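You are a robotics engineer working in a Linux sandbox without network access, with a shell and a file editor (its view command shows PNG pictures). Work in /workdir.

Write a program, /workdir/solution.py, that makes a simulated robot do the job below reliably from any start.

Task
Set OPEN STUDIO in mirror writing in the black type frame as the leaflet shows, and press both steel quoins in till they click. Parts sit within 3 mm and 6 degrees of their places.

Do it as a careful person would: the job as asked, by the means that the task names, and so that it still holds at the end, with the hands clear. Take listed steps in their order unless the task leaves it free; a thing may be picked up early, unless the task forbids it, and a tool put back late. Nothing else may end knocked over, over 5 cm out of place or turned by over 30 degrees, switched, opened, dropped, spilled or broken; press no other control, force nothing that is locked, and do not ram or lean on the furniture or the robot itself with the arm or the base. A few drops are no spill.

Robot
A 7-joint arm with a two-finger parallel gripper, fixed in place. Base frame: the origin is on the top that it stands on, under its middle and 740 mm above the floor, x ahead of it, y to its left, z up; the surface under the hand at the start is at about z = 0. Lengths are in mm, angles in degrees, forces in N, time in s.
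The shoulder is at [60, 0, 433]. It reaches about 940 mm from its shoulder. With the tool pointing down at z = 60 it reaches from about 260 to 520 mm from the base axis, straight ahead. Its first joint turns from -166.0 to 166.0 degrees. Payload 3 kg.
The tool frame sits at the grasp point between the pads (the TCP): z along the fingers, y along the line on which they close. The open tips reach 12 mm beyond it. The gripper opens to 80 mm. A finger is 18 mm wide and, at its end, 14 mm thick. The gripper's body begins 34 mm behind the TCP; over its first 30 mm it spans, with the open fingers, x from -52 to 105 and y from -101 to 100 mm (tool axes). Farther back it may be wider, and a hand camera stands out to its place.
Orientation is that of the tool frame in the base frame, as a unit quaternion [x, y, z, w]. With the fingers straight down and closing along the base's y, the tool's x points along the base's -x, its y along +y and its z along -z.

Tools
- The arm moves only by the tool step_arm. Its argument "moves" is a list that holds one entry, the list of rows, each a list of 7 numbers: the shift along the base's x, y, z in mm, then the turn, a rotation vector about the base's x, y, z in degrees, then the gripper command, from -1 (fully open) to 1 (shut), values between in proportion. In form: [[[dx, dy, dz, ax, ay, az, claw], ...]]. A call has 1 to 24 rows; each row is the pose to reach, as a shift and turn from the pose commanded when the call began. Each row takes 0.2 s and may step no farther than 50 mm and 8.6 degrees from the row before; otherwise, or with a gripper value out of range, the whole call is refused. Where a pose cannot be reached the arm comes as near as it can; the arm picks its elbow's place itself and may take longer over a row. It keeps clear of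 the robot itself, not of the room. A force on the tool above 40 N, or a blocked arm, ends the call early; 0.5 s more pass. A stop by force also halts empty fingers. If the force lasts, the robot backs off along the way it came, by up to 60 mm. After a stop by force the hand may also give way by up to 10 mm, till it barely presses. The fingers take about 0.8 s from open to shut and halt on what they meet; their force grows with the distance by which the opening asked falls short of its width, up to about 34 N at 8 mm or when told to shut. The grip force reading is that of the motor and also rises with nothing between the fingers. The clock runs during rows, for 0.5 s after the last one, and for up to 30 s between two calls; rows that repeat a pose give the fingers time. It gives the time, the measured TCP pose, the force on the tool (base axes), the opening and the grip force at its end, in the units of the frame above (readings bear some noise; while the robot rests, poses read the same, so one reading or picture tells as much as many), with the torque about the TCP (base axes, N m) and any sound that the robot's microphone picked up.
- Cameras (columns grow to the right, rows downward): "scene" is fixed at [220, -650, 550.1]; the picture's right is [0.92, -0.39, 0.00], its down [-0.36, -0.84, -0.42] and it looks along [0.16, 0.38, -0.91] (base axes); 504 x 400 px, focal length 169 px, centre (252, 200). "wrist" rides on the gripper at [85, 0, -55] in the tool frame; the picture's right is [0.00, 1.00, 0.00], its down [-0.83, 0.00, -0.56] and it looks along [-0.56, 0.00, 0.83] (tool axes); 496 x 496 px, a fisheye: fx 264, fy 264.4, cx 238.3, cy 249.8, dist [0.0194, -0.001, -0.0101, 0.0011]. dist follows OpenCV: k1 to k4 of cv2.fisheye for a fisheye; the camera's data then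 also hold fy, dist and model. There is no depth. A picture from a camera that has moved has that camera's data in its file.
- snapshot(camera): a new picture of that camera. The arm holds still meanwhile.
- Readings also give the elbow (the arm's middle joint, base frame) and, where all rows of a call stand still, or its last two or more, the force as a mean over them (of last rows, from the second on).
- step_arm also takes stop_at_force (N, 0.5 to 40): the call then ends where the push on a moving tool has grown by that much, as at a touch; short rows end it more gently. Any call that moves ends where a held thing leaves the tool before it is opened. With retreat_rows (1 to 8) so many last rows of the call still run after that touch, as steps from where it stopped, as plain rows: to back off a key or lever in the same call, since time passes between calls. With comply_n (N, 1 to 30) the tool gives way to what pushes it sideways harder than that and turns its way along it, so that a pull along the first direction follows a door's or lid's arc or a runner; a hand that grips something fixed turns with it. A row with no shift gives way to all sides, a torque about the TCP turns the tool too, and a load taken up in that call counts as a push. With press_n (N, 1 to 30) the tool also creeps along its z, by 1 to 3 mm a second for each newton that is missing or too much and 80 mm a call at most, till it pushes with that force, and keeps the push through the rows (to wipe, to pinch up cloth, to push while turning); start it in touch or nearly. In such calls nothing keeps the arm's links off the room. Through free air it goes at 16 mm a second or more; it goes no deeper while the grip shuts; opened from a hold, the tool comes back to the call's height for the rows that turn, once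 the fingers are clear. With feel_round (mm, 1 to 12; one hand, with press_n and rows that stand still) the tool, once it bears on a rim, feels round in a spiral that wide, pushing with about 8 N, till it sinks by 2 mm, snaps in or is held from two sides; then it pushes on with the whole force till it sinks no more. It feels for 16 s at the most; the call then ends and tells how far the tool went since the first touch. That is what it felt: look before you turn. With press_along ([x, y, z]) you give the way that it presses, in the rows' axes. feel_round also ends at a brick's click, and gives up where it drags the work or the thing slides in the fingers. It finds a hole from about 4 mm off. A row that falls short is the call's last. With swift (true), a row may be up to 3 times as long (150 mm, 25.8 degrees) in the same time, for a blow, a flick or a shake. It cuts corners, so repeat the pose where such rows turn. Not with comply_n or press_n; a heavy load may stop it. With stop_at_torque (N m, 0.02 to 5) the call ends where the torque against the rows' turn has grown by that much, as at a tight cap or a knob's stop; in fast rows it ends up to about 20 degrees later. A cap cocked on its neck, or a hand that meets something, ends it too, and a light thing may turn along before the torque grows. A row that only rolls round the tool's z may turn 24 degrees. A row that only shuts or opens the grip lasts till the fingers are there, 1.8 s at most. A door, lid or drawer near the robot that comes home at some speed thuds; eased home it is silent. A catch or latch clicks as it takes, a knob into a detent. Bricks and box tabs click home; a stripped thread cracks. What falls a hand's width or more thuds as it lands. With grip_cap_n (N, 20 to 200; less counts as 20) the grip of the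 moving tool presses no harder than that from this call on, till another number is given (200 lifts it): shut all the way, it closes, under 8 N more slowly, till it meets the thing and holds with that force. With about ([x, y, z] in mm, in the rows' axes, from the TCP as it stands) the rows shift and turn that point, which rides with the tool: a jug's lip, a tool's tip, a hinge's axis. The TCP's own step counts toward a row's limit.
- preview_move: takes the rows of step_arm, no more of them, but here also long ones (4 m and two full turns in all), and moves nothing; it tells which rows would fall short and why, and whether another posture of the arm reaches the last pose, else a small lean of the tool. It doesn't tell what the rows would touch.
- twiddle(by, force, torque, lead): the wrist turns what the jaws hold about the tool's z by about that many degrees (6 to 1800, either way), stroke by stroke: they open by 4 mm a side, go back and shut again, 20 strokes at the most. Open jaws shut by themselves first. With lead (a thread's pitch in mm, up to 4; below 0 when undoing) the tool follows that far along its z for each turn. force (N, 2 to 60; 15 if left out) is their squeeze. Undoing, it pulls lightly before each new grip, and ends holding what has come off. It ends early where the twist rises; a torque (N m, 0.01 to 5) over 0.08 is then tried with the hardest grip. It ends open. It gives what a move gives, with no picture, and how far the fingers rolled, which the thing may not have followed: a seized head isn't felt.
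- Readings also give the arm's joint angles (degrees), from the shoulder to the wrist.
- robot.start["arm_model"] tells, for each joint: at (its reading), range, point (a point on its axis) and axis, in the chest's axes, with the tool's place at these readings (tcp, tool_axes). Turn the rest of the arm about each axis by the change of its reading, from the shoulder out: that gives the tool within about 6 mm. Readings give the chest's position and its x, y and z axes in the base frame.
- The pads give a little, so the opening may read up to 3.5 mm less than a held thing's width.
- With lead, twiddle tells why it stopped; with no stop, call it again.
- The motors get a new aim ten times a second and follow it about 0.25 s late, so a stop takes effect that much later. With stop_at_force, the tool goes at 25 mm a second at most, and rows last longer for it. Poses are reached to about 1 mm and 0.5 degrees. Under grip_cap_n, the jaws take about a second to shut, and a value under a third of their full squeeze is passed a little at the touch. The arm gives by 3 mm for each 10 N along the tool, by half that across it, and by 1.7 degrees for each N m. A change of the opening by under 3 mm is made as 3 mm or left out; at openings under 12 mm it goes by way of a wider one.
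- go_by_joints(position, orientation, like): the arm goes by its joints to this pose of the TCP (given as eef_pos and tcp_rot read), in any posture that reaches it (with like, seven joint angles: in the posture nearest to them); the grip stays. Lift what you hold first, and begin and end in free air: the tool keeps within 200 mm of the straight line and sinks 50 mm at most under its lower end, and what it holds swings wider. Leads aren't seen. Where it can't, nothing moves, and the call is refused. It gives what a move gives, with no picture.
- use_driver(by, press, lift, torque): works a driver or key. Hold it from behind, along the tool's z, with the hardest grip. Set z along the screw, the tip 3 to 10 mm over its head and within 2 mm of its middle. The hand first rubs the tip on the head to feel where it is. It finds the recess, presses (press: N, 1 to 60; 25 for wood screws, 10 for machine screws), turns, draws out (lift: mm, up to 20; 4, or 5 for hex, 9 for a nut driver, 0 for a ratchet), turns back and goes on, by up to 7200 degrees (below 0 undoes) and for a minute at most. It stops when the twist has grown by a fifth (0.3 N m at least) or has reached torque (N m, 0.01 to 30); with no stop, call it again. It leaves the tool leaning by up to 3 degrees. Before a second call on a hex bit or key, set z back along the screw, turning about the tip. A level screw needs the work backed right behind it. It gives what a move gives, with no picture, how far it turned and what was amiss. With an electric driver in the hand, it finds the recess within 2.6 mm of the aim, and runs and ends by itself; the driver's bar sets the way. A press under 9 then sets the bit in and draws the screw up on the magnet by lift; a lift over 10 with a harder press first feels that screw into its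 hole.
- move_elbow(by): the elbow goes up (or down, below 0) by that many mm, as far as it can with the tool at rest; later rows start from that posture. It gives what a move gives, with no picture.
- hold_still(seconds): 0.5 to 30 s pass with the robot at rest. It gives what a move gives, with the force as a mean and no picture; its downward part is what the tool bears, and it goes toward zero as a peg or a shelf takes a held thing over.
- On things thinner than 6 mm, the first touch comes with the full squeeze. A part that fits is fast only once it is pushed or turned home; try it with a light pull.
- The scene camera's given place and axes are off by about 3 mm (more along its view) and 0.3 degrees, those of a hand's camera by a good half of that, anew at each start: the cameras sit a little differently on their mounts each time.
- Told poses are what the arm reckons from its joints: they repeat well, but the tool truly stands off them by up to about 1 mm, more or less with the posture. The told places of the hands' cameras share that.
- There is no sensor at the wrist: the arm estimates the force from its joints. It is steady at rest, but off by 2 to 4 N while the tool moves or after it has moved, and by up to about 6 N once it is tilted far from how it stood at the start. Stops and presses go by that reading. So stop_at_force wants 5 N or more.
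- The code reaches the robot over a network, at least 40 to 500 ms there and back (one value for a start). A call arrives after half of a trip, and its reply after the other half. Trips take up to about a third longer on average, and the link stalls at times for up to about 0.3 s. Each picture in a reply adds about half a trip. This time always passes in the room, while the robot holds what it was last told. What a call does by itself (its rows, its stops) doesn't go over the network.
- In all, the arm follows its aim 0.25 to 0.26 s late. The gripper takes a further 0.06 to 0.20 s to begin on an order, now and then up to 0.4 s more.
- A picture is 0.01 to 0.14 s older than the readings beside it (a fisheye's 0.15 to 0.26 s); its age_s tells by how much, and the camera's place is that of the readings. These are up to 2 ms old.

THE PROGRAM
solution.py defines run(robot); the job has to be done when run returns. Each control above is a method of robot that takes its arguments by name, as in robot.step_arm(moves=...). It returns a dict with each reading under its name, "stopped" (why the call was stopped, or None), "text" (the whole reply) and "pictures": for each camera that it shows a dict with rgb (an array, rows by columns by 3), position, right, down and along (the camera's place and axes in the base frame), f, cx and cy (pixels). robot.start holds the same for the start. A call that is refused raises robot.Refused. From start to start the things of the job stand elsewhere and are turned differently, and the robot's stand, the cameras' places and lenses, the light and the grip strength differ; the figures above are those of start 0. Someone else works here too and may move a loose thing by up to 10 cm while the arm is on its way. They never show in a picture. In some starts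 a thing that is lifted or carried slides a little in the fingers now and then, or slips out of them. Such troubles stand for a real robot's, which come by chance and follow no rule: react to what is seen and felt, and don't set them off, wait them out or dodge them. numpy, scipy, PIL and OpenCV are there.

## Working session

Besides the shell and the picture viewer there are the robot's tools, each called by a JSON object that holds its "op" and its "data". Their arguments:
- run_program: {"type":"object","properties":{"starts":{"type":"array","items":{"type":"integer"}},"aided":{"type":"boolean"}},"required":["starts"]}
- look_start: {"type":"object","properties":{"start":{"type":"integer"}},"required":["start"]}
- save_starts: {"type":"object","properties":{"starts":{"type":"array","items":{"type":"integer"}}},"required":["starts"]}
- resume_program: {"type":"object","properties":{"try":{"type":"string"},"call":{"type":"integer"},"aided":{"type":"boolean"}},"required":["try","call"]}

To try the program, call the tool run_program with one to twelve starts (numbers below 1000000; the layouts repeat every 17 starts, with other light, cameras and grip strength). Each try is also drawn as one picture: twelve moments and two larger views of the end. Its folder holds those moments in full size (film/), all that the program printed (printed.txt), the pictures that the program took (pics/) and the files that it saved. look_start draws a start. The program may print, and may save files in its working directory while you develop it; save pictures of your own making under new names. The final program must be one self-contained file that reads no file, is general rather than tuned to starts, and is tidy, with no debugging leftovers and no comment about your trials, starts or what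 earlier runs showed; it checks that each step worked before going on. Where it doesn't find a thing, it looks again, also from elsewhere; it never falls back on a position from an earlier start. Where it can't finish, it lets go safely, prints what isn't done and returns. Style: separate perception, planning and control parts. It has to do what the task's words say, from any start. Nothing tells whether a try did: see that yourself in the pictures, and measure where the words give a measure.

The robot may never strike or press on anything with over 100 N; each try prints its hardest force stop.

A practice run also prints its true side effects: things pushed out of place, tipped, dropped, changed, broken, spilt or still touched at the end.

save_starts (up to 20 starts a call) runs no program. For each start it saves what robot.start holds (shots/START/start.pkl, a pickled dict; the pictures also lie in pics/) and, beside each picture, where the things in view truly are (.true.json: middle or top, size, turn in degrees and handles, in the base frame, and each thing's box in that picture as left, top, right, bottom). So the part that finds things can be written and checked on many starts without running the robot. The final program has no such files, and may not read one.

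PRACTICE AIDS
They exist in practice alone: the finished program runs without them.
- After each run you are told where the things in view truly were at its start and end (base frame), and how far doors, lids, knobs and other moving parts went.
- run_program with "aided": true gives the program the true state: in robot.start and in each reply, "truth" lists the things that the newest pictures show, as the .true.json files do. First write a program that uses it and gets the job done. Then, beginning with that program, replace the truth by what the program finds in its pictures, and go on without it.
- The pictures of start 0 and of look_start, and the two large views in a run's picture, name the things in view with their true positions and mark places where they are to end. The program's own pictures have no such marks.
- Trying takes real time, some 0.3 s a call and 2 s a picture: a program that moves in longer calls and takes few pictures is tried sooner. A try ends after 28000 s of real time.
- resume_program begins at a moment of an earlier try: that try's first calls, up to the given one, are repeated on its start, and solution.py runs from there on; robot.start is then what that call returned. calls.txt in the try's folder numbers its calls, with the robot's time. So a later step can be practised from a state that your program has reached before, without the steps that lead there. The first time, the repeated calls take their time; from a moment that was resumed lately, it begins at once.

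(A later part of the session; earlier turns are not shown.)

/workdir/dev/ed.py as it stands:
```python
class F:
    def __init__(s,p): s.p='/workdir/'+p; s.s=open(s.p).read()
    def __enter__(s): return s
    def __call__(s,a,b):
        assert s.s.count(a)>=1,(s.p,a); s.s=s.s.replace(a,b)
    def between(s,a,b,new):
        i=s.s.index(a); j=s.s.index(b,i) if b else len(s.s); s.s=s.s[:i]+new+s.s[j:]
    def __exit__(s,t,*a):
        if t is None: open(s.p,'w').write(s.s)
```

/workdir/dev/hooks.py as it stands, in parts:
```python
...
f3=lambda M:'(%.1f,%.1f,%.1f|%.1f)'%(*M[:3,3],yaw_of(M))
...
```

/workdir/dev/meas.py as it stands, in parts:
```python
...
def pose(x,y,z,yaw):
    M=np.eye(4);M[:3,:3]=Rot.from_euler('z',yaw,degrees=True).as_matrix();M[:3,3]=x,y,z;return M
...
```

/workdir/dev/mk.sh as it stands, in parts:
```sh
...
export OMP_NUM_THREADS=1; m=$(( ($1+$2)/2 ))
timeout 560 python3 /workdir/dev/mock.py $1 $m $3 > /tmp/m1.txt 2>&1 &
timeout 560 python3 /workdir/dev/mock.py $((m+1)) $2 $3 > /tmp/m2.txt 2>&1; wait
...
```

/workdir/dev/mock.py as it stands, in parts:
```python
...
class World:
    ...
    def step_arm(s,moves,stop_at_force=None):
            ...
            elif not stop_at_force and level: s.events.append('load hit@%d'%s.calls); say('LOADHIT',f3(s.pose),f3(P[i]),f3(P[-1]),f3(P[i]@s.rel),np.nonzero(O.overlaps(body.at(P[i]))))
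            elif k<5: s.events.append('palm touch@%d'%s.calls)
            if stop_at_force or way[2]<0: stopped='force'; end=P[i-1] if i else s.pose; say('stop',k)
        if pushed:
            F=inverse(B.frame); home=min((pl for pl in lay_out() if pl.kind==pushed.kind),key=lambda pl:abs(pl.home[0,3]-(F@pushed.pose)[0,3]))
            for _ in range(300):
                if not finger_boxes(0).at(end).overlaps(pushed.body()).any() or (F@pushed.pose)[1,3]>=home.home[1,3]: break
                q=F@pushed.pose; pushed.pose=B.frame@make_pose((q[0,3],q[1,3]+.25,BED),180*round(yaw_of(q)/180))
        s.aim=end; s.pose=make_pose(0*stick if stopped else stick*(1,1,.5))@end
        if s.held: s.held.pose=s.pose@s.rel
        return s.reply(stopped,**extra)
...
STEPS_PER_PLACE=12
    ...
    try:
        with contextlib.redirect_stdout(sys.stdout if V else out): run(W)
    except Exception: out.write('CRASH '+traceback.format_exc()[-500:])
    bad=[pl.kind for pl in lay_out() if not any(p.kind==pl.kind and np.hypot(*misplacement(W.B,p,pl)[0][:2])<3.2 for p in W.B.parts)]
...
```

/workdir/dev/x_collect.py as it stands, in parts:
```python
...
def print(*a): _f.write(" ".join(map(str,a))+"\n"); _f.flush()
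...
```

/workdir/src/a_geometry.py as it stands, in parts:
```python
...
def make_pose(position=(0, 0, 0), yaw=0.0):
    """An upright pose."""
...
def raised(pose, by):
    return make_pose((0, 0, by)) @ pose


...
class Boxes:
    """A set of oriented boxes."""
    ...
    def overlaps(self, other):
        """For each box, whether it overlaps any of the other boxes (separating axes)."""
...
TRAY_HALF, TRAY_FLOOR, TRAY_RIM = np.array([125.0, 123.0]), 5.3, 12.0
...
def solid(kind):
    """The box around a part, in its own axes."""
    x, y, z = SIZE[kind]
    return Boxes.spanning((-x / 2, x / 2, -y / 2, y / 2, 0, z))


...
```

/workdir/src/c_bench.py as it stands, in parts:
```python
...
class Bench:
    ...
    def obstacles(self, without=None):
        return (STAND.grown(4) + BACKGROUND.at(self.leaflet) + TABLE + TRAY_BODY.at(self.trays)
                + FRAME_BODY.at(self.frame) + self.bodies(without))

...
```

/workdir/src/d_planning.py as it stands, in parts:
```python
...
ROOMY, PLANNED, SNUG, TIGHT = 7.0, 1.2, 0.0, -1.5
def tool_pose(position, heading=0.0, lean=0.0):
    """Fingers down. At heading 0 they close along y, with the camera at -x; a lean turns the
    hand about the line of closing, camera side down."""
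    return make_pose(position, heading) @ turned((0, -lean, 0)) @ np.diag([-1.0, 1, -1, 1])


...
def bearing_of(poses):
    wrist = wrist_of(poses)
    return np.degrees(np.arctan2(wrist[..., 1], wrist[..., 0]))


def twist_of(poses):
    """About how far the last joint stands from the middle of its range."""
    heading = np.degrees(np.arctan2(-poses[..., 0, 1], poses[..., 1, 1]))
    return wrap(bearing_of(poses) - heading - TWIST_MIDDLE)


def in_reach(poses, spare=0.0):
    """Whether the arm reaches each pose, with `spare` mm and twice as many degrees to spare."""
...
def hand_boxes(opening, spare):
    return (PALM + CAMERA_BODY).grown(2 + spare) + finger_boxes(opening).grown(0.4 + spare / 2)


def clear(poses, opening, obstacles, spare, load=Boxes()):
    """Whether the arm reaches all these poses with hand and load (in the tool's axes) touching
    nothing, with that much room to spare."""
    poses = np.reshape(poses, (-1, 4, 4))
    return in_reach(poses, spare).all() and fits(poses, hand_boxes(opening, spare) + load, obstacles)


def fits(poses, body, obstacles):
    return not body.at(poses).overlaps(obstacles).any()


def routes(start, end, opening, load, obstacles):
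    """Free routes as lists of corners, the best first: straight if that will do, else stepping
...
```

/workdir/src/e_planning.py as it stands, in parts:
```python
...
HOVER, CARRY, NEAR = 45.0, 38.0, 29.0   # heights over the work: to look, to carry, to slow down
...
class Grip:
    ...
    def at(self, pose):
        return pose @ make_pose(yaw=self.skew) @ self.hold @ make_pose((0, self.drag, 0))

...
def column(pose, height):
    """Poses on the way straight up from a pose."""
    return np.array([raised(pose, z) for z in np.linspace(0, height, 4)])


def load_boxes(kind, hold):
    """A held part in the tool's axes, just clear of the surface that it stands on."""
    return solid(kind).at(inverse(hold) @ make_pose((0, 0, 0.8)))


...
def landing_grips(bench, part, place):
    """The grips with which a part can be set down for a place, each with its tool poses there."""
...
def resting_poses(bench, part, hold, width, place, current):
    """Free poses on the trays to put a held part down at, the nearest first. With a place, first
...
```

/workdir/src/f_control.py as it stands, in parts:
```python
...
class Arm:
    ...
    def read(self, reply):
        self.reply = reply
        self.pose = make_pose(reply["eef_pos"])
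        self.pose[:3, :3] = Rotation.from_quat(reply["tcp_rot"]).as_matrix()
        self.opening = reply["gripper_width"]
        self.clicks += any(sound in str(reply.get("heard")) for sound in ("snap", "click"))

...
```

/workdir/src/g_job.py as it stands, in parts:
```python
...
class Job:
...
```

```bash
cd /workdir; export OMP_NUM_THREADS=1; python3 - <<'E'
exec(open('/workdir/dev/ed.py').read())
with F('src/e_planning.py') as f:
    f("-3 < x + place.play / 2 < 2)","-3 < x + place.play / 2 < 4)")
    f("[(-3, top), (-3, 1), (0.3, 1), (0, 0)]","[(-4, top), (-4, 1), (0.3, 1), (0, 0)]")
    f("[(-3, top), (-3, 16), (0.3, 16)","[(-4, top), (-4, 16), (0.3, 16)")
with F('dev/mock.py') as f:
    f("s.pose=tool_pose((*B.frame[:2,3],200),bearing_of(tool_pose((*B.frame[:2,3],200)))+45)","c=between(B.trays)[:2,3]; s.pose=tool_pose((*c,200),bearing_of(tool_pose((*c,200)))+45)")
E
for s in 100 103 105 112 113 122 123 125 136 144; do D=1 python3 dev/mock.py $s $s wild | sed 's/np.int64//g' | grep -v "^\['" | cut -c1-330; done
```

```text
100 L15 19s 209 FAIL Stopped: the leaf part could not be set: the leaf part cannot be reached.['leaf', 'O'] leaf cannot be reached x13; leaf could not be set: leaf cannot be reached x1;
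place leaf (68.8,47.8,3.0|0.0) part (315.0,119.0,5.3|-89.2) (37.0,171.1,5.3|-80.1) frame (251.4,-44.1,0.0|-9.1) setbacks [(19), (25), (31), (36)] landing grips 460
[]
 z16 sb19 tw48 True [] []; z16 sb31 tw46 True [] []; z16 sb19 tw-132 True [] []; z16 sb31 tw-134 True [] []; z20 sb19 tw48 True [] []; z20 sb31 tw46 True [] []; z20 sb19 tw-132 True [] []; z20 sb31 tw-134 True [] []; z24 sb19 tw48 True [] []; z24 sb31 tw46 True [] []; z24 sb19 tw-132 True [] []; z24 sb31 tw-134 True [] [];
103 L1 45s 169 FAIL Stopped: the leaf part could not be set: the leaf part cannot be reached.['narrow spacer', 'S'] leaf cannot be reached x10; leaf could not be set: leaf cannot be reached x1;
place leaf (-67.0,47.8,3.0|0.0) part (543.5,243.5,3.0|173.5) (-68.5,49.9,3.0|0.1) frame (481.3,301.0,0.0|173.4) setbacks [(19), (25), (31), (36), (46), (52), (58)] landing grips 420
 z16 sb19 tw-100 True [] []; z16 sb31 tw-99 True [] []; z16 sb46 tw-97 True [] []; z16 sb58 tw-97 True [] []; z16 sb19 tw80 True [] []; z16 sb31 tw81 True [] []; z16 sb46 tw83 True [] []; z16 sb58 tw83 True [] []; z20 sb19 tw-100 True [] []; z20 sb31 tw-99 True [] []; z20 sb46 tw-97 True [] []; z20 sb58 tw-97 True [] []; z20 sb1
105 L3 21s 209 FAIL Stopped: the leaf part could not be set: the leaf part cannot be reached.['leaf', 'O'] leaf cannot be reached x13; leaf could not be set: leaf cannot be reached x1;
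place leaf (68.8,47.8,3.0|0.0) part (327.9,117.0,5.3|-89.6) (-110.2,-161.3,5.3|69.8) frame (281.3,-72.7,0.0|-159.4) setbacks [(19), (25), (31), (36)] landing grips 80
[]
 z16 sb19 tw168 True [] []; z16 sb31 tw170 True [] []; z16 sb19 tw-12 True [(3)] [0]; z16 sb31 tw-10 True [(3), (4)] [0 3]; z20 sb19 tw168 True [] []; z20 sb31 tw170 True [] []; z20 sb19 tw-12 True [(3)] [0]; z20 sb31 tw-10 True [(3), (4)] [0 3]; z24 sb19 tw168 True [] []; z24 sb31 tw170 True [] []; z24 sb19 tw-12 True [(3)] [0]
112 L10 8s 11 FAIL Stopped: the leaf part could not be set: there is no room to put the leaf part down.['leaf', 'O'] there is no room to put leaf down x14; leaf could not be set: there is no room to put leaf down x1;
place leaf (68.8,47.8,3.0|0.0) part (278.7,316.8,5.3|-1.0) (-15.0,185.1,5.3|-95.4) frame (462.1,345.7,0.0|94.3) setbacks [(19), (25), (31), (36)] landing grips 380
[]
 z16 sb19 tw-1 True [] []; z16 sb31 tw-2 True [] []; z16 sb19 tw179 False [(3)] [4]; z16 sb31 tw178 False [(3)] [4]; z20 sb19 tw-1 True [] []; z20 sb31 tw-2 True [] []; z20 sb19 tw179 False [(3)] [4]; z20 sb31 tw178 False [(3)] [4]; z24 sb19 tw-1 True [] []; z24 sb31 tw-2 True [] []; z24 sb19 tw179 False [(3)] [4]; z24 sb31 tw17
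113 L11 16s 105 FAIL Stopped: the leaf part could not be set: the leaf part cannot be reached.['leaf', 'O'] leaf cannot be reached x13; leaf could not be set: leaf cannot be reached x1;
place leaf (68.8,47.8,3.0|0.0) part (110.4,309.4,5.3|7.1) (-161.9,-94.3,5.3|71.0) frame (266.2,205.4,0.0|-63.9) setbacks [(19), (25), (31), (36)] landing grips 460
[]
 z16 sb19 tw140 True [] []; z16 sb31 tw140 True [] []; z16 sb19 tw-40 True [] []; z16 sb31 tw-40 True [] []; z20 sb19 tw140 True [] []; z20 sb31 tw140 True [] []; z20 sb19 tw-40 True [] []; z20 sb31 tw-40 True [] []; z24 sb19 tw140 True [] []; z24 sb31 tw140 True [] []; z24 sb19 tw-40 True [] []; z24 sb31 tw-40 True [] [];
122 L3 14s 105 FAIL Stopped: the leaf part could not be set: the leaf part cannot be reached.['leaf', 'O'] leaf cannot be reached x13; leaf could not be set: leaf cannot be reached x1;
place leaf (68.8,47.8,3.0|0.0) part (326.9,117.1,5.3|-88.5) (212.7,-17.9,5.3|-177.9) frame (306.7,-95.4,0.0|89.4) setbacks [(19), (25), (31), (36)] landing grips 460
[]
 z16 sb19 tw-51 True [] []; z16 sb31 tw-51 True [] []; z16 sb19 tw129 True [] []; z16 sb31 tw129 True [] []; z20 sb19 tw-51 True [] []; z20 sb31 tw-51 True [] []; z20 sb19 tw129 True [] []; z20 sb31 tw129 True [] []; z24 sb19 tw-51 True [] []; z24 sb31 tw-51 True [] []; z24 sb19 tw129 True [] []; z24 sb31 tw129 True [] [];
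123 L4 4s 317 FAIL Stopped: the S part could not be set: the S part met something in the frame.['narrow spacer', 'S'] S met something in frame x4; S could not be set: S met something in frame x1;
place S (66.2,-5.9,3.0|0.0) part (345.7,-285.5,5.3|89.6) (204.2,-23.2,5.3|-10.0) frame (356.9,-490.6,0.0|99.6) setbacks [(23), (19), (21)] landing grips 360
 z16 sb19 tw-108 True [(5)] [26]; z16 sb23 tw-108 True [(5)] [26]; z16 sb19 tw72 True [(8)] [26]; z16 sb23 tw72 True [(8)] [26]; z20 sb19 tw-108 True [] []; z20 sb23 tw-108 True [] []; z20 sb19 tw72 True [] []; z20 sb23 tw72 True [] []; z24 sb19 tw-108 True [] []; z24 sb23 tw-108 True [] []; z24 sb19 tw72 True [] []; z24 sb23 tw
125 L6 8s 480 OK
136 L0 44s 319 FAIL Stopped: the D part could not be set: the D part cannot be reached.['I', 'O'] D cannot be reached x10; D could not be set: D cannot be reached x1;
place D (-15.8,-5.9,3.0|0.0) part (356.7,-424.6,3.0|-173.5) (-11.4,-8.4,3.0|-1.1) frame (346.4,-434.4,0.0|-172.4) setbacks [(19), (21), (23)] landing grips 220
 z16 sb19 tw164 True [(5)] [24]; z16 sb23 tw164 True [(5)] [24]; z16 sb19 tw-16 True [(8)] [24]; z16 sb23 tw-16 True [(8)] [24]; z20 sb19 tw164 True [] []; z20 sb23 tw164 True [] []; z20 sb19 tw-16 True [] []; z20 sb23 tw-16 True [] []; z24 sb19 tw164 True [] []; z24 sb23 tw164 True [] []; z24 sb19 tw-16 True [] []; z24 sb23 tw-
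144 L8 3s 183 FAIL Stopped: the leaf part could not be set: None.['leaf', 'O'] leaf could not be set: None x1;
place leaf (68.8,47.8,3.0|0.0) part (318.5,36.7,5.3|-33.7) (162.0,-107.2,5.3|-140.1) frame (261.4,-149.0,0.0|106.4) setbacks [] landing grips 0
[]
 z16 sb19 tw-92 True [(0)] [0 1 3]; z16 sb31 tw-89 True [(0)] [0 1 3]; z16 sb19 tw88 True [(0)] [0 1 3]; z16 sb31 tw91 True [(0)] [0 1 3]; z20 sb19 tw-92 True [(0)] [0 1 3]; z20 sb31 tw-89 True [(0)] [0 1 3]; z20 sb19 tw88 True [(0)] [0 1 3]; z20 sb31 tw91 True [(0)] [0 1 3]; z24 sb19 tw-92 True [(0)] [0 1 3]; z24 sb31 tw-89 Tru
```

```bash
cd /workdir; export OMP_NUM_THREADS=1; V=1 python3 dev/mock.py 112 112 wild | head -6 | cut -c1-200; V=1 python3 dev/mock.py 123 123 wild | grep -A12 "grasp narrow" | cut -c1-200; cat > /tmp/t.py <<'E'
import sys; sys.argv=['x','112','112','wild']
s=open('/workdir/dev/mock.py').read().replace("    try:\n        with contextlib","    Job.withdraw=lambda j:None; STEPS_PER_PLACE=1\n    try:\n        with contextlib")
exec(s)
j=W.job; B=j.bench; O=B.obstacles(without=j.held); P=j.arm.aim
print(f3(P),twist_of(P),in_reach(P),j.arm.opening,j.grip.drag)
load=load_boxes(j.held.kind,j.hold)
for sp in (-2.5,0,7): h=(hand_boxes(j.arm.opening,sp)+load).at(P); print(sp,np.nonzero(h.overlaps(O)),np.nonzero(O.overlaps(h)))
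print(j.held.pose@j.hold)
E
python3 /tmp/t.py
```

```text
7 grasp leaf (279.1,315.0,5.3|-1.0) ax 0 lean 0 z 21 twist 11
8 TROUBLE there is no room to put the leaf part down
8 land ['leaf'] False
8 TROUBLE there is no room to put the leaf part down
8 land ['leaf'] False
8 TROUBLE there is no room to put the leaf part down
176 grasp narrow spacer (294.2,-705.0,5.3|-90.1) ax 1 lean 0 z 21 twist 63
185 land ['narrow spacer'] True
197 push_home ['narrow spacer'] True
204 grasp S (234.5,-280.0,5.3|-86.1) ax 1 lean 0 z 25 twist 73
211 stop 11
212 TROUBLE the S part met something in the frame
217 stop 11
218 land ['S'] False
221 stop 11
224 put_aside ['S'] None
231 grasp S (345.0,-285.6,5.3|90.2) ax 1 lean 0 z 25 twist -90
237 stop 11
238 TROUBLE the S part met something in the frame
112 L10 2s 8 FAIL Stopped: the leaf part could not be set: there is no room to put the leaf part down.['leaf', 'O'] there is no room to put leaf down x2; leaf could not be set: there is no room to put leaf down x1;
(278.7,316.8,58.8|-91.0) 11.429669048984664 True 22.1 0
-2.5 (array([], dtype=int64),) (array([], dtype=int64),)
0 (array([], dtype=int64),) (array([], dtype=int64),)
7 (array([], dtype=int64),) (array([], dtype=int64),)
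[[ -0.02  -1.     0.   278.66]
 [ -1.     0.02   0.   316.8 ]
 [  0.     0.    -1.    20.78]
 [  0.     0.     0.     1.  ]]
```

```bash
cd /workdir; export OMP_NUM_THREADS=1; cat >> /tmp/t.py <<'E'
pl=j.places[0]
for pose in islice(resting_poses(B,j.held,j.hold,j.grip.width,pl,P),8):
    g=raised(pose@j.hold,CARRY); print(f3(pose),f3(g),twist_of(g),next(routes(P,g,j.arm.opening,load,O),None) is not None)
print(len(landing_grips(B,j.held,pl)), f3(B.leaflet))
E
python3 /tmp/t.py | tail -9;  sed -i "s/^        s.aim=end; s.pose=/        if pushed: say('pushed',pushed.kind,f3(inverse(B.frame)@pushed.pose),'tool',f3(inverse(B.frame)@end),stopped)\n&/" dev/mock.py; V=1 python3 dev/mock.py 123 123 wild | grep -A5 "grasp narrow" | cut -c1-200
```

```text
(278.7,316.8,58.8|-91.0) 11.429669048984664 True 22.1 0
-2.5 (array([], dtype=int64),) (array([], dtype=int64),)
0 (array([], dtype=int64),) (array([], dtype=int64),)
7 (array([], dtype=int64),) (array([], dtype=int64),)
[[ -0.02  -1.     0.   278.66]
 [ -1.     0.02   0.   316.8 ]
 [  0.     0.    -1.    20.78]
 [  0.     0.     0.     1.  ]]
380 (428.3,467.5,0.0|-0.1)
176 grasp narrow spacer (294.2,-705.0,5.3|-90.1) ax 1 lean 0 z 21 twist 63
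185 land ['narrow spacer'] True
190 pushed narrow spacer (0.6,-11.2,3.0|180.0) tool (0.3,4.2,23.0|90.0) None
197 push_home ['narrow spacer'] True
204 grasp S (234.5,-280.0,5.3|-86.1) ax 1 lean 0 z 25 twist 73
211 stop 11
```

```bash
cd /workdir; export OMP_NUM_THREADS=1; cat >> /tmp/t.py <<'E'
print(j.hold, j.grip.width)
pose=B.trays[1]@make_pose((-60,-90,TRAY_FLOOR),0)
room = Boxes(solid('leaf').centre + (0, 0, 1), np.eye(3), solid('leaf').half + (10, 10, 0))
print([f3(t) for t in B.trays],fits(pose,room,O),clear(column(pose @ j.hold, CARRY), 28, O, PLANNED))
E
python3 /tmp/t.py | tail -6
```

```text
380 (428.3,467.5,0.0|-0.1)
[[-0.   -1.    0.   -0.  ]
 [-1.    0.    0.   -0.03]
 [ 0.    0.   -1.   15.48]
 [ 0.    0.    0.    1.  ]] 22.5
['(195.0,315.0,0.0|0.0)', '(731.0,317.0,0.0|0.0)'] False False
```

```bash
cd /workdir && wc -l src/*.py dev/*.py && cat src/a_geometry.py
```

```text
   231 src/a_geometry.py
   535 src/b_perception.py
   121 src/c_bench.py
   124 src/d_planning.py
   301 src/e_planning.py
    79 src/f_control.py
   384 src/g_job.py
     5 dev/build.py
    36 dev/cam.py
     9 dev/d1.py
    42 dev/d2.py
    17 dev/d3.py
    34 dev/d4.py
    26 dev/d5.py
    14 dev/d6.py
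    30 dev/e1.py
    11 dev/e2.py
    11 dev/e3.py
     4 dev/e4.py
     7 dev/e5.py
     9 dev/ed.py
    12 dev/h1.py
    11 dev/h2.py
    11 dev/h3.py
    13 dev/h4.py
     7 dev/h5.py
    89 dev/hooks.py
    27 dev/lib.py
    14 dev/m1.py
    69 dev/m2.py
    44 dev/m3.py
    63 dev/m4.py
    19 dev/m5.py
     6 dev/m6.py
    37 dev/m7.py
    19 dev/m8.py
    22 dev/m9.py
    32 dev/meas.py
     6 dev/mkst.py
   145 dev/mock.py
    20 dev/mv.py
    38 dev/p1.py
    65 dev/st.py
    29 dev/sum.py
    26 dev/t1.py
    17 dev/x1.py
    30 dev/x2.py
    62 dev/x_collect.py
  2963 total
"""Set OPEN STUDIO in mirror writing in the type frame and lock it with two quoins.

Lengths are in mm, angles in degrees, poses are 4 x 4 matrices. A part's own axes stand on
the middle of its underside: x to the right of the upright letter, y to its head, z up.
The frame's axes lie the same way, with the quoin side at -y.
"""
from collections import Counter
from dataclasses import dataclass
from functools import cache
from itertools import islice, product

import cv2
import numpy as np
from scipy.spatial.transform import Rotation


# ======================================================================================
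# Geometry
# ======================================================================================

def make_pose(position=(0, 0, 0), yaw=0.0):
    """An upright pose."""
    c, s = np.cos(np.radians(yaw)), np.sin(np.radians(yaw))
    pose = np.eye(4)
    pose[:2, :2] = [[c, -s], [s, c]]
    pose[:3, 3] = position
    return pose


def turned(rotvec, position=(0, 0, 0)):
    """The pose with this rotation vector and position."""
    pose = np.eye(4)
    pose[:3, :3] = Rotation.from_rotvec(rotvec, degrees=True).as_matrix()
    pose[:3, 3] = position
    return pose


def inverse(pose):
    return np.linalg.inv(pose)


def apply(pose, points):
    return np.asarray(points, float) @ pose[:3, :3].T + pose[:3, 3]


def raised(pose, by):
    return make_pose((0, 0, by)) @ pose


def yaw_of(pose):
    return np.degrees(np.arctan2(pose[1, 0], pose[0, 0]))


def wrap(angle, period=360.0):
    return (angle + period / 2) % period - period / 2


def rotvec_of(matrix):
    return Rotation.from_matrix(matrix[..., :3, :3]).as_rotvec(degrees=True)


def distance(a, b):
    """The level distance between two poses."""
    return float(np.hypot(*(a[:2, 3] - b[:2, 3])))


def unit(vectors):
    return vectors / np.maximum(np.linalg.norm(vectors, axis=-1, keepdims=True), 1e-12)


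def ramp(values, low, high):
    return np.clip((values - low) / (high - low), 0, 1)


class Boxes:
    """A set of oriented boxes."""

    def __init__(self, centre=(), axes=(), half=()):
        self.centre = np.reshape(centre, (-1, 3)).astype(float)
        self.axes = np.reshape(axes, (-1, 3, 3)).astype(float)
        self.half = np.reshape(half, (-1, 3)).astype(float)

    @classmethod
    def spanning(cls, *spans):
        """Boxes from (x0, x1, y0, y1, z0, z1) spans."""
        spans = np.reshape(spans, (-1, 3, 2))
        return cls(spans.mean(2), [np.eye(3)] * len(spans), np.ptp(spans, axis=2) / 2)

    def __add__(self, other):
        return Boxes(np.vstack([self.centre, other.centre]),
                     np.vstack([self.axes, other.axes]), np.vstack([self.half, other.half]))

    def at(self, poses):
        """These boxes moved to one pose, or a copy of them at each of several poses."""
        poses = np.reshape(poses, (-1, 1, 4, 4))
        centre = (poses[..., :3, :3] @ self.centre[..., None])[..., 0] + poses[..., :3, 3]
        return Boxes(centre, poses[..., :3, :3] @ self.axes, np.tile(self.half, (len(poses), 1)))

    def grown(self, margin):
        return Boxes(self.centre, self.axes, np.maximum(self.half + margin, 0.01))

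    def overlaps(self, other):
        """For each box, whether it overlaps any of the other boxes (separating axes)."""
        spans = [np.einsum("nij,nj->ni", abs(b.axes), b.half) for b in (self, other)]
        offset = other.centre[None] - self.centre[:, None]
        i, j = np.nonzero((abs(offset) < spans[0][:, None] + spans[1][None]).all(2))
        a, b = self.axes[i].transpose(0, 2, 1), other.axes[j].transpose(0, 2, 1)
        tests = np.concatenate([a, b, np.cross(a[:, :, None], b[:, None]).reshape(-1, 9, 3)], 1)
        extent = (abs(tests @ self.axes[i]) @ self.half[i, :, None]
                  + abs(tests @ other.axes[j]) @ other.half[j, :, None])
        apart = (abs(tests @ offset[i, j, :, None]) > extent + 1e-6).any((1, 2))
        hit = np.zeros(len(self.centre), bool)
        hit[i[~apart]] = True
        return hit

    def hide(self, eye, points):
        """For each point, whether a box lies between the eye and it."""
        hidden = np.zeros(len(points), bool)
        for centre, axes, half in zip(self.centre, self.axes, self.half):
            start, way = (eye - centre) @ axes, (points - eye) @ axes
            way[abs(way) < 1e-9] = 1e-9
            ends = (-half - start) / way, (half - start) / way
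            enter, leave = np.minimum(*ends).max(1), np.maximum(*ends).min(1)
            hidden |= (enter < leave) & (enter < 1) & (leave > 0)
        return hidden


# ======================================================================================
# The things of the job
# ======================================================================================

BLOCK_DEPTH, BODY_HEIGHT, TYPE_HEIGHT = 42.0, 20.0, 23.0

# Width of each type block and the outline of its raised face (clockwise; holes the other way).
TYPE = {
    "leaf": (22.5, ["0,18 2.5,16.7 5.2,13.4 7.5,8.6 8.6,3.6 8.7,0 8.6,-3.6 7.5,-8.6 5.2,-13.4 "
                    "2.5,-16.7 0,-18 -2.5,-16.7 -5.2,-13.4 -7.5,-8.6 -8.6,-3.6 -8.7,0 -8.6,3.6 "
                    "-7.5,8.6 -5.2,13.4 -2.5,16.7"]),
    "O": (32.0, ["0,19 4.6,18.6 8.8,17.5 12.2,15.2 14.2,11.7 14.5,7 14.5,-7 14.2,-11.7 "
                 "12.2,-15.2 8.8,-17.5 4.6,-18.6 0,-19 -4.6,-18.6 -8.8,-17.5 -12.2,-15.2 "
                 "-14.2,-11.7 -14.5,-7 -14.5,7 -14.2,11.7 -12.2,15.2 -8.8,17.5 -4.6,18.6",
                 "-2.2,11.3 -2.75,9 -2.75,-9 -2.2,-11.3 0,-12.1 2.2,-11.3 2.75,-9 2.75,9 "
                 "2.2,11.3 0,12.1"]),
    "P": (26.1, ["11.6,19 11.6,-19 2.2,-19 2.2,-4 -3,-4 -6.9,-3.1 -9.7,-0.8 -11.2,2.9 -11.6,8.1 "
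                 "-11,12.8 -9.2,16.3 -6.3,18.2 -2.5,19",
                 "2.2,11.9 -0.2,11.9 -1.6,10.6 -1.7,7.7 -1.4,4.5 -0.1,3.2 2.2,3.1"]),
    "E": (21.0, ["-8.4,19 9,19 9,-19 -9,-19 -9,-11.5 0.1,-11.5 0.1,-2.9 -8.1,-2.9 -8.1,4.2 "
                 "0.1,4.2 0.1,11.5 -8.4,11.5"]),
    "N": (34.1, ["-15.5,19 -3.4,19 -3,2.5 2.5,19 15.5,19 15.5,-19 3.2,-19 3.1,-1.9 -3.2,-19 "
                 "-15.5,-19"]),
    "S": (27.5, ["-11.9,8 -11.4,12.2 -9.8,15.6 -6.7,17.8 -2.7,18.8 2,19 6.8,18 10.1,15.8 "
                 "11.9,12.4 12.3,8.3 10.7,4.4 7.5,1.3 2.6,-2.1 -0.9,-5.1 -2.3,-7.8 -2.2,-10.5 "
                 "0,-12.1 2.2,-11.2 2.5,-7.9 2.4,-4.8 12.3,-4.8 12.3,-10.3 11,-14.5 8.3,-17.2 "
                 "4.2,-18.6 -1,-19 -5.7,-18.4 -9.4,-16.4 -11.5,-12.6 -12.3,-7.3 -11.6,-3.9 "
                 "-9.1,-0.3 -4.3,3.5 -0.2,6.4 2.3,9 2.5,11.2 0.3,12.2 -1.6,11 -2,8"]),
    "T": (24.0, ["-10.5,19 10.5,19 10.5,11.6 4.8,11.6 4.8,-19 -4.8,-19 -4.8,11.6 -10.5,11.6"]),
    "U": (29.0, ["-12.9,19 -2.6,19 -2.6,-9.3 -2.1,-11.3 0,-12.1 2.1,-11.3 2.6,-9.3 2.6,19 "
                 "12.9,19 12.9,-8.6 12.3,-12.7 10,-16.3 5.9,-18.4 0,-19 -5.9,-18.4 -10,-16.3 "
                 "-12.3,-12.7 -12.9,-8.6"]),
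    "D": (30.5, ["13.7,19 13.7,-19 -3,-19 -7.7,-18.2 -11.4,-16.1 -13.5,-12.2 -13.7,-6.7 "
                 "-13.7,6.7 -13.5,12.2 -11.4,16.1 -7.7,18.2 -3,19",
                 "2.5,12.2 -0.8,12.1 -2.2,11.3 -2.5,9.1 -2.5,-9.1 -2.2,-11.3 -0.8,-12.1 "
                 "2.5,-12.2"]),
    "I": (14.0, ["-3.9,19 3.9,19 3.9,-19 -3.9,-19"]),
}
NARROW, WIDE, QUOIN = "narrow spacer", "wide spacer", "quoin"
SPACERS = (NARROW, WIDE)
SIZE = {kind: np.array([width, BLOCK_DEPTH, TYPE_HEIGHT]) for kind, (width, _) in TYPE.items()}
SIZE.update({NARROW: np.array([157.8, 11.6, 16]), WIDE: np.array([157.8, 15.7, 16]),
             QUOIN: np.array([45.6, 23.7, 18])})
REVERSIBLE = {"leaf", "O", "I", NARROW, WIDE, QUOIN}   # the same after half a turn
NEARLY_REVERSIBLE = {"N": 0.1, "S": 0.05}               # and how little a picture tells then

# The leaflet's two lines, each from right to left, and the spacer that follows each.
LINES = [(["leaf", "O", "P", "E", "N", "leaf"], NARROW), (["S", "T", "U", "D", "I", "O"], WIDE)]
STOCK = Counter([kind for letters, spacer in LINES for kind in (*letters, spacer)] + [QUOIN] * 2)

FRAME_OUTER, FRAME_INNER = np.array([93.0, 81.7]), np.array([80.0, 68.75])   # half sizes
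RAIL_TOP, BED = 17.0, 3.0
LABEL = (-30.3, 30.3, -80.1, -71.7)
QUOIN_X, QUOIN_CORE = 38.8, 3.1
RIBS = Boxes.spanning(*[(x - 0.8, x + 0.8, -68.75, -50.5, 0, 9.5) for x in (-63.2, -14.4, 14.4, 63.2)])
TRAY_HALF, TRAY_FLOOR, TRAY_RIM = np.array([125.0, 123.0]), 5.3, 12.0

# The leaflet stands on its lower edge, which is its x axis, and leans back along y.
LEAFLET_SLOPE, LEAFLET_HALF, LEAFLET_LENGTH = 60.0, 211.0, 308.0
LEAFLET_PRINTS = [[(-135.5, 93.2), (-57.5, 79.2), (-71.9, 16.6), (-151.1, 30.8)],
                  [(59.4, 85.5), (137.7, 85.5), (137.7, 17.0), (59.6, 17.0)]]

SHOULDER = np.array([60.0, 0.0, 433.0])
FINGER_TIP, FINGER_HALF, FINGER_THICKNESS, FULL_OPENING = 12.0, 9.0, 14.0, 80.0
CAMERA_OFFSET = np.array([85.0, 0.0, -55.0])
PALM = Boxes.spanning((-20, 20, -102, 102, -135, -34), (-44, 44, -44, 44, -250, -85),
                      (-52, 0, -20, 20, -105, -39))
CAMERA_BODY = Boxes.spanning((66, 108, -17, 17, -100, -46), (20, 70, -10, 10, -120, -72))
STAND = Boxes.spanning((-195, 148, -131, 214, 70, 100), (-90, 135, -95, 95, 100, 500),
                       (-200, -120, 130, 210, 100, 1200), (-125, 125, -125, 125, 0, 70))


def finger_boxes(opening):
    """Both fingers in the tool's axes."""
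    spans = []
    for side in (-1, 1):
        for half, inner, outer, back, front in ((FINGER_HALF, 0, FINGER_THICKNESS, -6, FINGER_TIP),
                                                (10, 5, 20, -14, -6), (10.5, 8, 27, -34, -14)):
            spans.append((-half, half, side * (opening / 2 + inner), side * (opening / 2 + outer),
                          back, front))
    return Boxes.spanning(*spans)


def solid(kind):
    """The box around a part, in its own axes."""
    x, y, z = SIZE[kind]
    return Boxes.spanning((-x / 2, x / 2, -y / 2, y / 2, 0, z))


def walls(outer, inner, floor, top):
    """The floor and the four walls of a flat case."""
    (a, b), (c, d) = outer, inner
    return Boxes.spanning((-a, a, -b, b, 0, floor), (-a, -c, -b, b, 0, top), (c, a, -b, b, 0, top),
                          (-a, a, -b, -d, 0, top), (-a, a, d, b, 0, top))


FRAME_BODY = walls(FRAME_OUTER, FRAME_INNER, BED, RAIL_TOP) + RIBS
TRAY_BODY = walls(TRAY_HALF, TRAY_HALF - 4, TRAY_FLOOR, TRAY_RIM)
LEAFLET_FACE = turned((LEAFLET_SLOPE, 0, 0))
TABLE = Boxes.spanning((-2000, 2000, -2000, 2000, -100, 0))
# The leaflet, and the strips beside it where odds and ends may lie.
BACKGROUND = (Boxes.spanning((-LEAFLET_HALF, LEAFLET_HALF, 0, LEAFLET_LENGTH, -20, 0)).at(LEAFLET_FACE)
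              + Boxes.spanning((-700, -LEAFLET_HALF - 60, 40, 300, 0, 80),
                               (LEAFLET_HALF + 60, 700, 40, 300, 0, 80)))
```

```bash
cd /workdir && cat src/c_bench.py src/d_planning.py
```

```text
# ======================================================================================
# Perception: what is known about the bench
# ======================================================================================

@dataclass(eq=False)
class Part:
    kind: str
    pose: np.ndarray
    quality: float = 1.0
    seated: bool = False   # at its place, where only a clear shift counts

    def body(self):
        return solid(self.kind).at(self.pose)


class Bench:
    """Where the trays, the leaflet, the frame and the loose parts were last seen."""

    def __init__(self, trays, leaflet, frame):
        self.trays, self.leaflet, self.frame = trays, leaflet, frame
        self.parts, self.last_seen = [], {}

    def in_frame(self, point):
        return (abs(apply(inverse(self.frame), point)[:2]) < FRAME_INNER).all()

    def floor(self, point):
        """The height of the surface under a point."""
        if self.in_frame(point):
            return BED
        on_tray = any((abs(apply(inverse(t), point)[:2]) < TRAY_HALF).all() for t in self.trays)
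        return TRAY_FLOOR if on_tray else 0.0

    def bodies(self, without=None):
        return sum((part.body() for part in self.parts if part is not without), Boxes())

    def furniture(self):
        return STAND + BACKGROUND.at(self.leaflet)

    def obstacles(self, without=None):
        return (STAND.grown(4) + BACKGROUND.at(self.leaflet) + TABLE + TRAY_BODY.at(self.trays)
                + FRAME_BODY.at(self.frame) + self.bodies(without))

    def missing(self):
        return list(STOCK - Counter(part.kind for part in self.parts))

    def move_frame(self, pose):
        """Take a new pose of the frame; what lies in it goes along."""
        for part in self.parts:
            if self.in_frame(part.pose[:3, 3]):
                part.pose = pose @ inverse(self.frame) @ part.pose
        self.frame = pose

    def track_frame(self, view):
        """Refit the frame in a close view. Gives False if the view shows that it is not there."""
        hiders = self.furniture() + self.bodies()
        fit = fit_pose(view, frame_shape, self.frame, ON_TABLE, hiders)
        if fit.support > 0.5:
            self.move_frame(fit.pose)
        return max(fit.support, fit.agreeing) > 0.5 or fit.seen < 0.25

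    def judge(self, view, kind, guess, hiders, span):
        """A part fitted near a guess, and that fit."""
        fit = fit_part(view, kind, guess, hiders, span)
        pose = make_pose((*fit.pose[:2, 3], guess[2, 3]), yaw_of(fit.pose))
        return Part(kind, pose, fit.support * likeness(view, kind, fit.pose, hiders)), fit

    def review(self, view, focus=None):
        """Refit the part in focus and those that are close and well in view; look for those
        that are gone. Gives the parts that were where they had been."""
        confirmed, lost = [], []
        fixed = self.furniture() + FRAME_BODY.at(self.frame).grown(-1)
        for part in self.parts:
            slant = distance(part.pose, view.pose) / (view.eye[2] - TYPE_HEIGHT)
            if slant > 1.3 and part is not focus:
                continue
            hiders = fixed + self.bodies(without=part).grown(-1.5)
            if edges_in_view(view, part_shape(part.kind), part.pose, hiders)[1] < 0.6:
                continue
            found, fit = self.judge(view, part.kind, part.pose, hiders, (4, 4, 0))
            if found.quality < 0.35:
                lost += [part] * (fit.support < 0.7)
                continue
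            if not part.seated or distance(found.pose, part.pose) > 4.5:
                part.pose, part.seated = found.pose, False
            part.quality = max(found.quality, part.quality)
            confirmed.append(part)
        for part in lost:
            self.forget(part)
        if lost:
            self.discover(view, self.missing())
        return confirmed

    def forget(self, part):
        self.parts.remove(part)
        self.last_seen[part.kind] = part.pose

    def discover(self, view, kinds):
        """Look for parts of these kinds all over a view; better finds replace worse ones."""
        finds, hiders = [], self.furniture()
        for kind, top in guess_parts(view, kinds, hiders):
            point = top[:3, 3]
            for _ in range(2):
                floor = self.floor(point)
                point = view.eye + (top[:3, 3] - view.eye) * (
                    (floor + min(SIZE[kind][2], 21.5) - view.eye[2]) / (top[2, 3] - view.eye[2]))
            for flip in (0, 180) if kind in NEARLY_REVERSIBLE else (0,):
                guess = make_pose((*point[:2], floor), yaw_of(top) + flip)
                span = (24, 7, 0) if kind in SPACERS else (4, 4, 0)
                part, fit = self.judge(view, kind, guess, hiders, span)
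                if kind in NEARLY_REVERSIBLE:   # in doubt, it lies the way it did, or the tray does
                    turn = yaw_of(part.pose) - yaw_of(self.last_seen.get(kind, self.trays[0]))
                    part.quality += NEARLY_REVERSIBLE[kind] * (abs(wrap(turn)) < 90)
                if part.quality > 0.55 and fit.seen > 0.8:
                    finds.append(part)
        known, self.parts = self.parts, []
        for part in sorted(known + finds, key=lambda part: -part.quality):
            core = part.body().grown(-2.5)
            if part.kind in self.missing() and not core.overlaps(self.bodies()).any():
                self.parts.append(part)


# ======================================================================================
# Planning: reach and routes
# ======================================================================================

WRIST_BACK, WRIST_OFFSET = 207.0, 88.0   # from the TCP back to the wrist, and sideways to its joint
ARM_SPAN = (208.0, 708.0)                # from the shoulder to that joint
TWIST_MIDDLE, TWIST_RANGE = -45.0, 170.0   # the last joint, helped by the elbow near its ends
# Room to spare: a plan has some, so that it outlasts a closer look; a guarded move needs less.
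ROOMY, PLANNED, SNUG, TIGHT = 7.0, 1.2, 0.0, -1.5


def tool_pose(position, heading=0.0, lean=0.0):
    """Fingers down. At heading 0 they close along y, with the camera at -x; a lean turns the
    hand about the line of closing, camera side down."""
    return make_pose(position, heading) @ turned((0, -lean, 0)) @ np.diag([-1.0, 1, -1, 1])


def wrist_of(poses):
    return poses[..., :3, 3] - WRIST_BACK * poses[..., :3, 2] - SHOULDER


def bearing_of(poses):
    wrist = wrist_of(poses)
    return np.degrees(np.arctan2(wrist[..., 1], wrist[..., 0]))


def twist_of(poses):
    """About how far the last joint stands from the middle of its range."""
    heading = np.degrees(np.arctan2(-poses[..., 0, 1], poses[..., 1, 1]))
    return wrap(bearing_of(poses) - heading - TWIST_MIDDLE)


def in_reach(poses, spare=0.0):
    """Whether the arm reaches each pose, with `spare` mm and twice as many degrees to spare."""
    wrist, along = wrist_of(poses), poses[..., :3, 2]
    outward = wrist * (1, 1, 0)
    outward = unit(outward - along * np.sum(outward * along, -1, keepdims=True))
    span = np.linalg.norm(wrist - WRIST_OFFSET * outward, axis=-1)
    return ((span > ARM_SPAN[0] + spare) & (span < ARM_SPAN[1] - spare)
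            & (abs(twist_of(poses)) < TWIST_RANGE - 2 * spare))


def strain(pose):
    """A cost for a last joint that is near an end of its range."""
    return 10 * max(0.0, abs(twist_of(pose)) - 145)


def effort(start, end):
    """A cost for going from one pose to another."""
    return (np.linalg.norm(end[:3, 3] - start[:3, 3]) + abs(twist_of(end) - twist_of(start))
            + strain(end))


def glide(start, end, step, turn=7.5):
    """Evenly spaced poses on the straight way to `end`, turning within the last joint's range."""
    swing = wrap(bearing_of(end) - bearing_of(start)) - (twist_of(end) - twist_of(start))
    tip = rotvec_of(inverse(make_pose(yaw=swing) @ start) @ end)
    shift = end[:3, 3] - start[:3, 3]
    count = int(max(np.linalg.norm(shift) / step, (abs(swing) + np.linalg.norm(tip)) / turn)) + 1
    shares = np.arange(1, count + 1)[:, None] / count
    poses = np.tile(np.eye(4), (count, 1, 1))
    poses[:, :3, 3] = start[:3, 3] + shares * shift
    poses[:, :3, :3] = (Rotation.from_rotvec(shares * (0, 0, swing), degrees=True).as_matrix()
                        @ start[:3, :3]
                        @ Rotation.from_rotvec(shares * tip, degrees=True).as_matrix())
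    return poses


@cache
def hand_boxes(opening, spare):
    return (PALM + CAMERA_BODY).grown(2 + spare) + finger_boxes(opening).grown(0.4 + spare / 2)


def clear(poses, opening, obstacles, spare, load=Boxes()):
    """Whether the arm reaches all these poses with hand and load (in the tool's axes) touching
    nothing, with that much room to spare."""
    poses = np.reshape(poses, (-1, 4, 4))
    return in_reach(poses, spare).all() and fits(poses, hand_boxes(opening, spare) + load, obstacles)


def fits(poses, body, obstacles):
    return not body.at(poses).overlaps(obstacles).any()


def routes(start, end, opening, load, obstacles):
    """Free routes as lists of corners, the best first: straight if that will do, else stepping
    aside or up at either end. The long leg keeps a wider berth than those steps."""
    close, wide = hand_boxes(opening, TIGHT - 1) + load, hand_boxes(opening, ROOMY) + load.grown(3)

    def free(a, b, body):
        poses = glide(a, b, 10, 5)
        return in_reach(poses, -10).all() and fits(poses, body, obstacles)

    if free(start, end, close if effort(start, end) < 25 else wide):
        yield [end]
    asides = [np.zeros(2)] + [reach * make_pose(yaw=yaw)[:2, 0]
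                              for reach in (30, 80, 160) for yaw in range(0, 360, 45)]
    for climb in (0, 25, 80, 160):
        level = max(start[2, 3], end[2, 3]) + climb
        firsts, lasts = ([step for step in (make_pose((*aside, level - pose[2, 3])) @ pose
                                            for aside in asides)
                          if in_reach(step) and fits(step, wide, obstacles)
                          and free(pose, step, close)]
                         for pose in (start, end))
        pairs = sorted(product(firsts, lasts), key=lambda pair: distance(start, pair[0])
                       + distance(*pair) + distance(pair[1], end))
        for first, last in pairs:
            if free(first, last, wide):
                yield [first, last, end]
                break


def viewpoints(point, height, current):
    """Tool poses from which the hand camera looks down on a point, the best first."""
    poses = [tool_pose((point[0] + x, point[1] + y, height), heading)
             for x, y, heading in product(*[(0, -60, 60, -130, 130)] * 2, range(0, 360, 30))]

    def cost(pose):
        middle = apply(pose, CAMERA_OFFSET - (0.3 * height, 0, 0))
        return 3 * np.hypot(*(middle - point)[:2]) + effort(current, pose) / 2

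    return sorted((pose for pose in poses if in_reach(pose)), key=cost)
```

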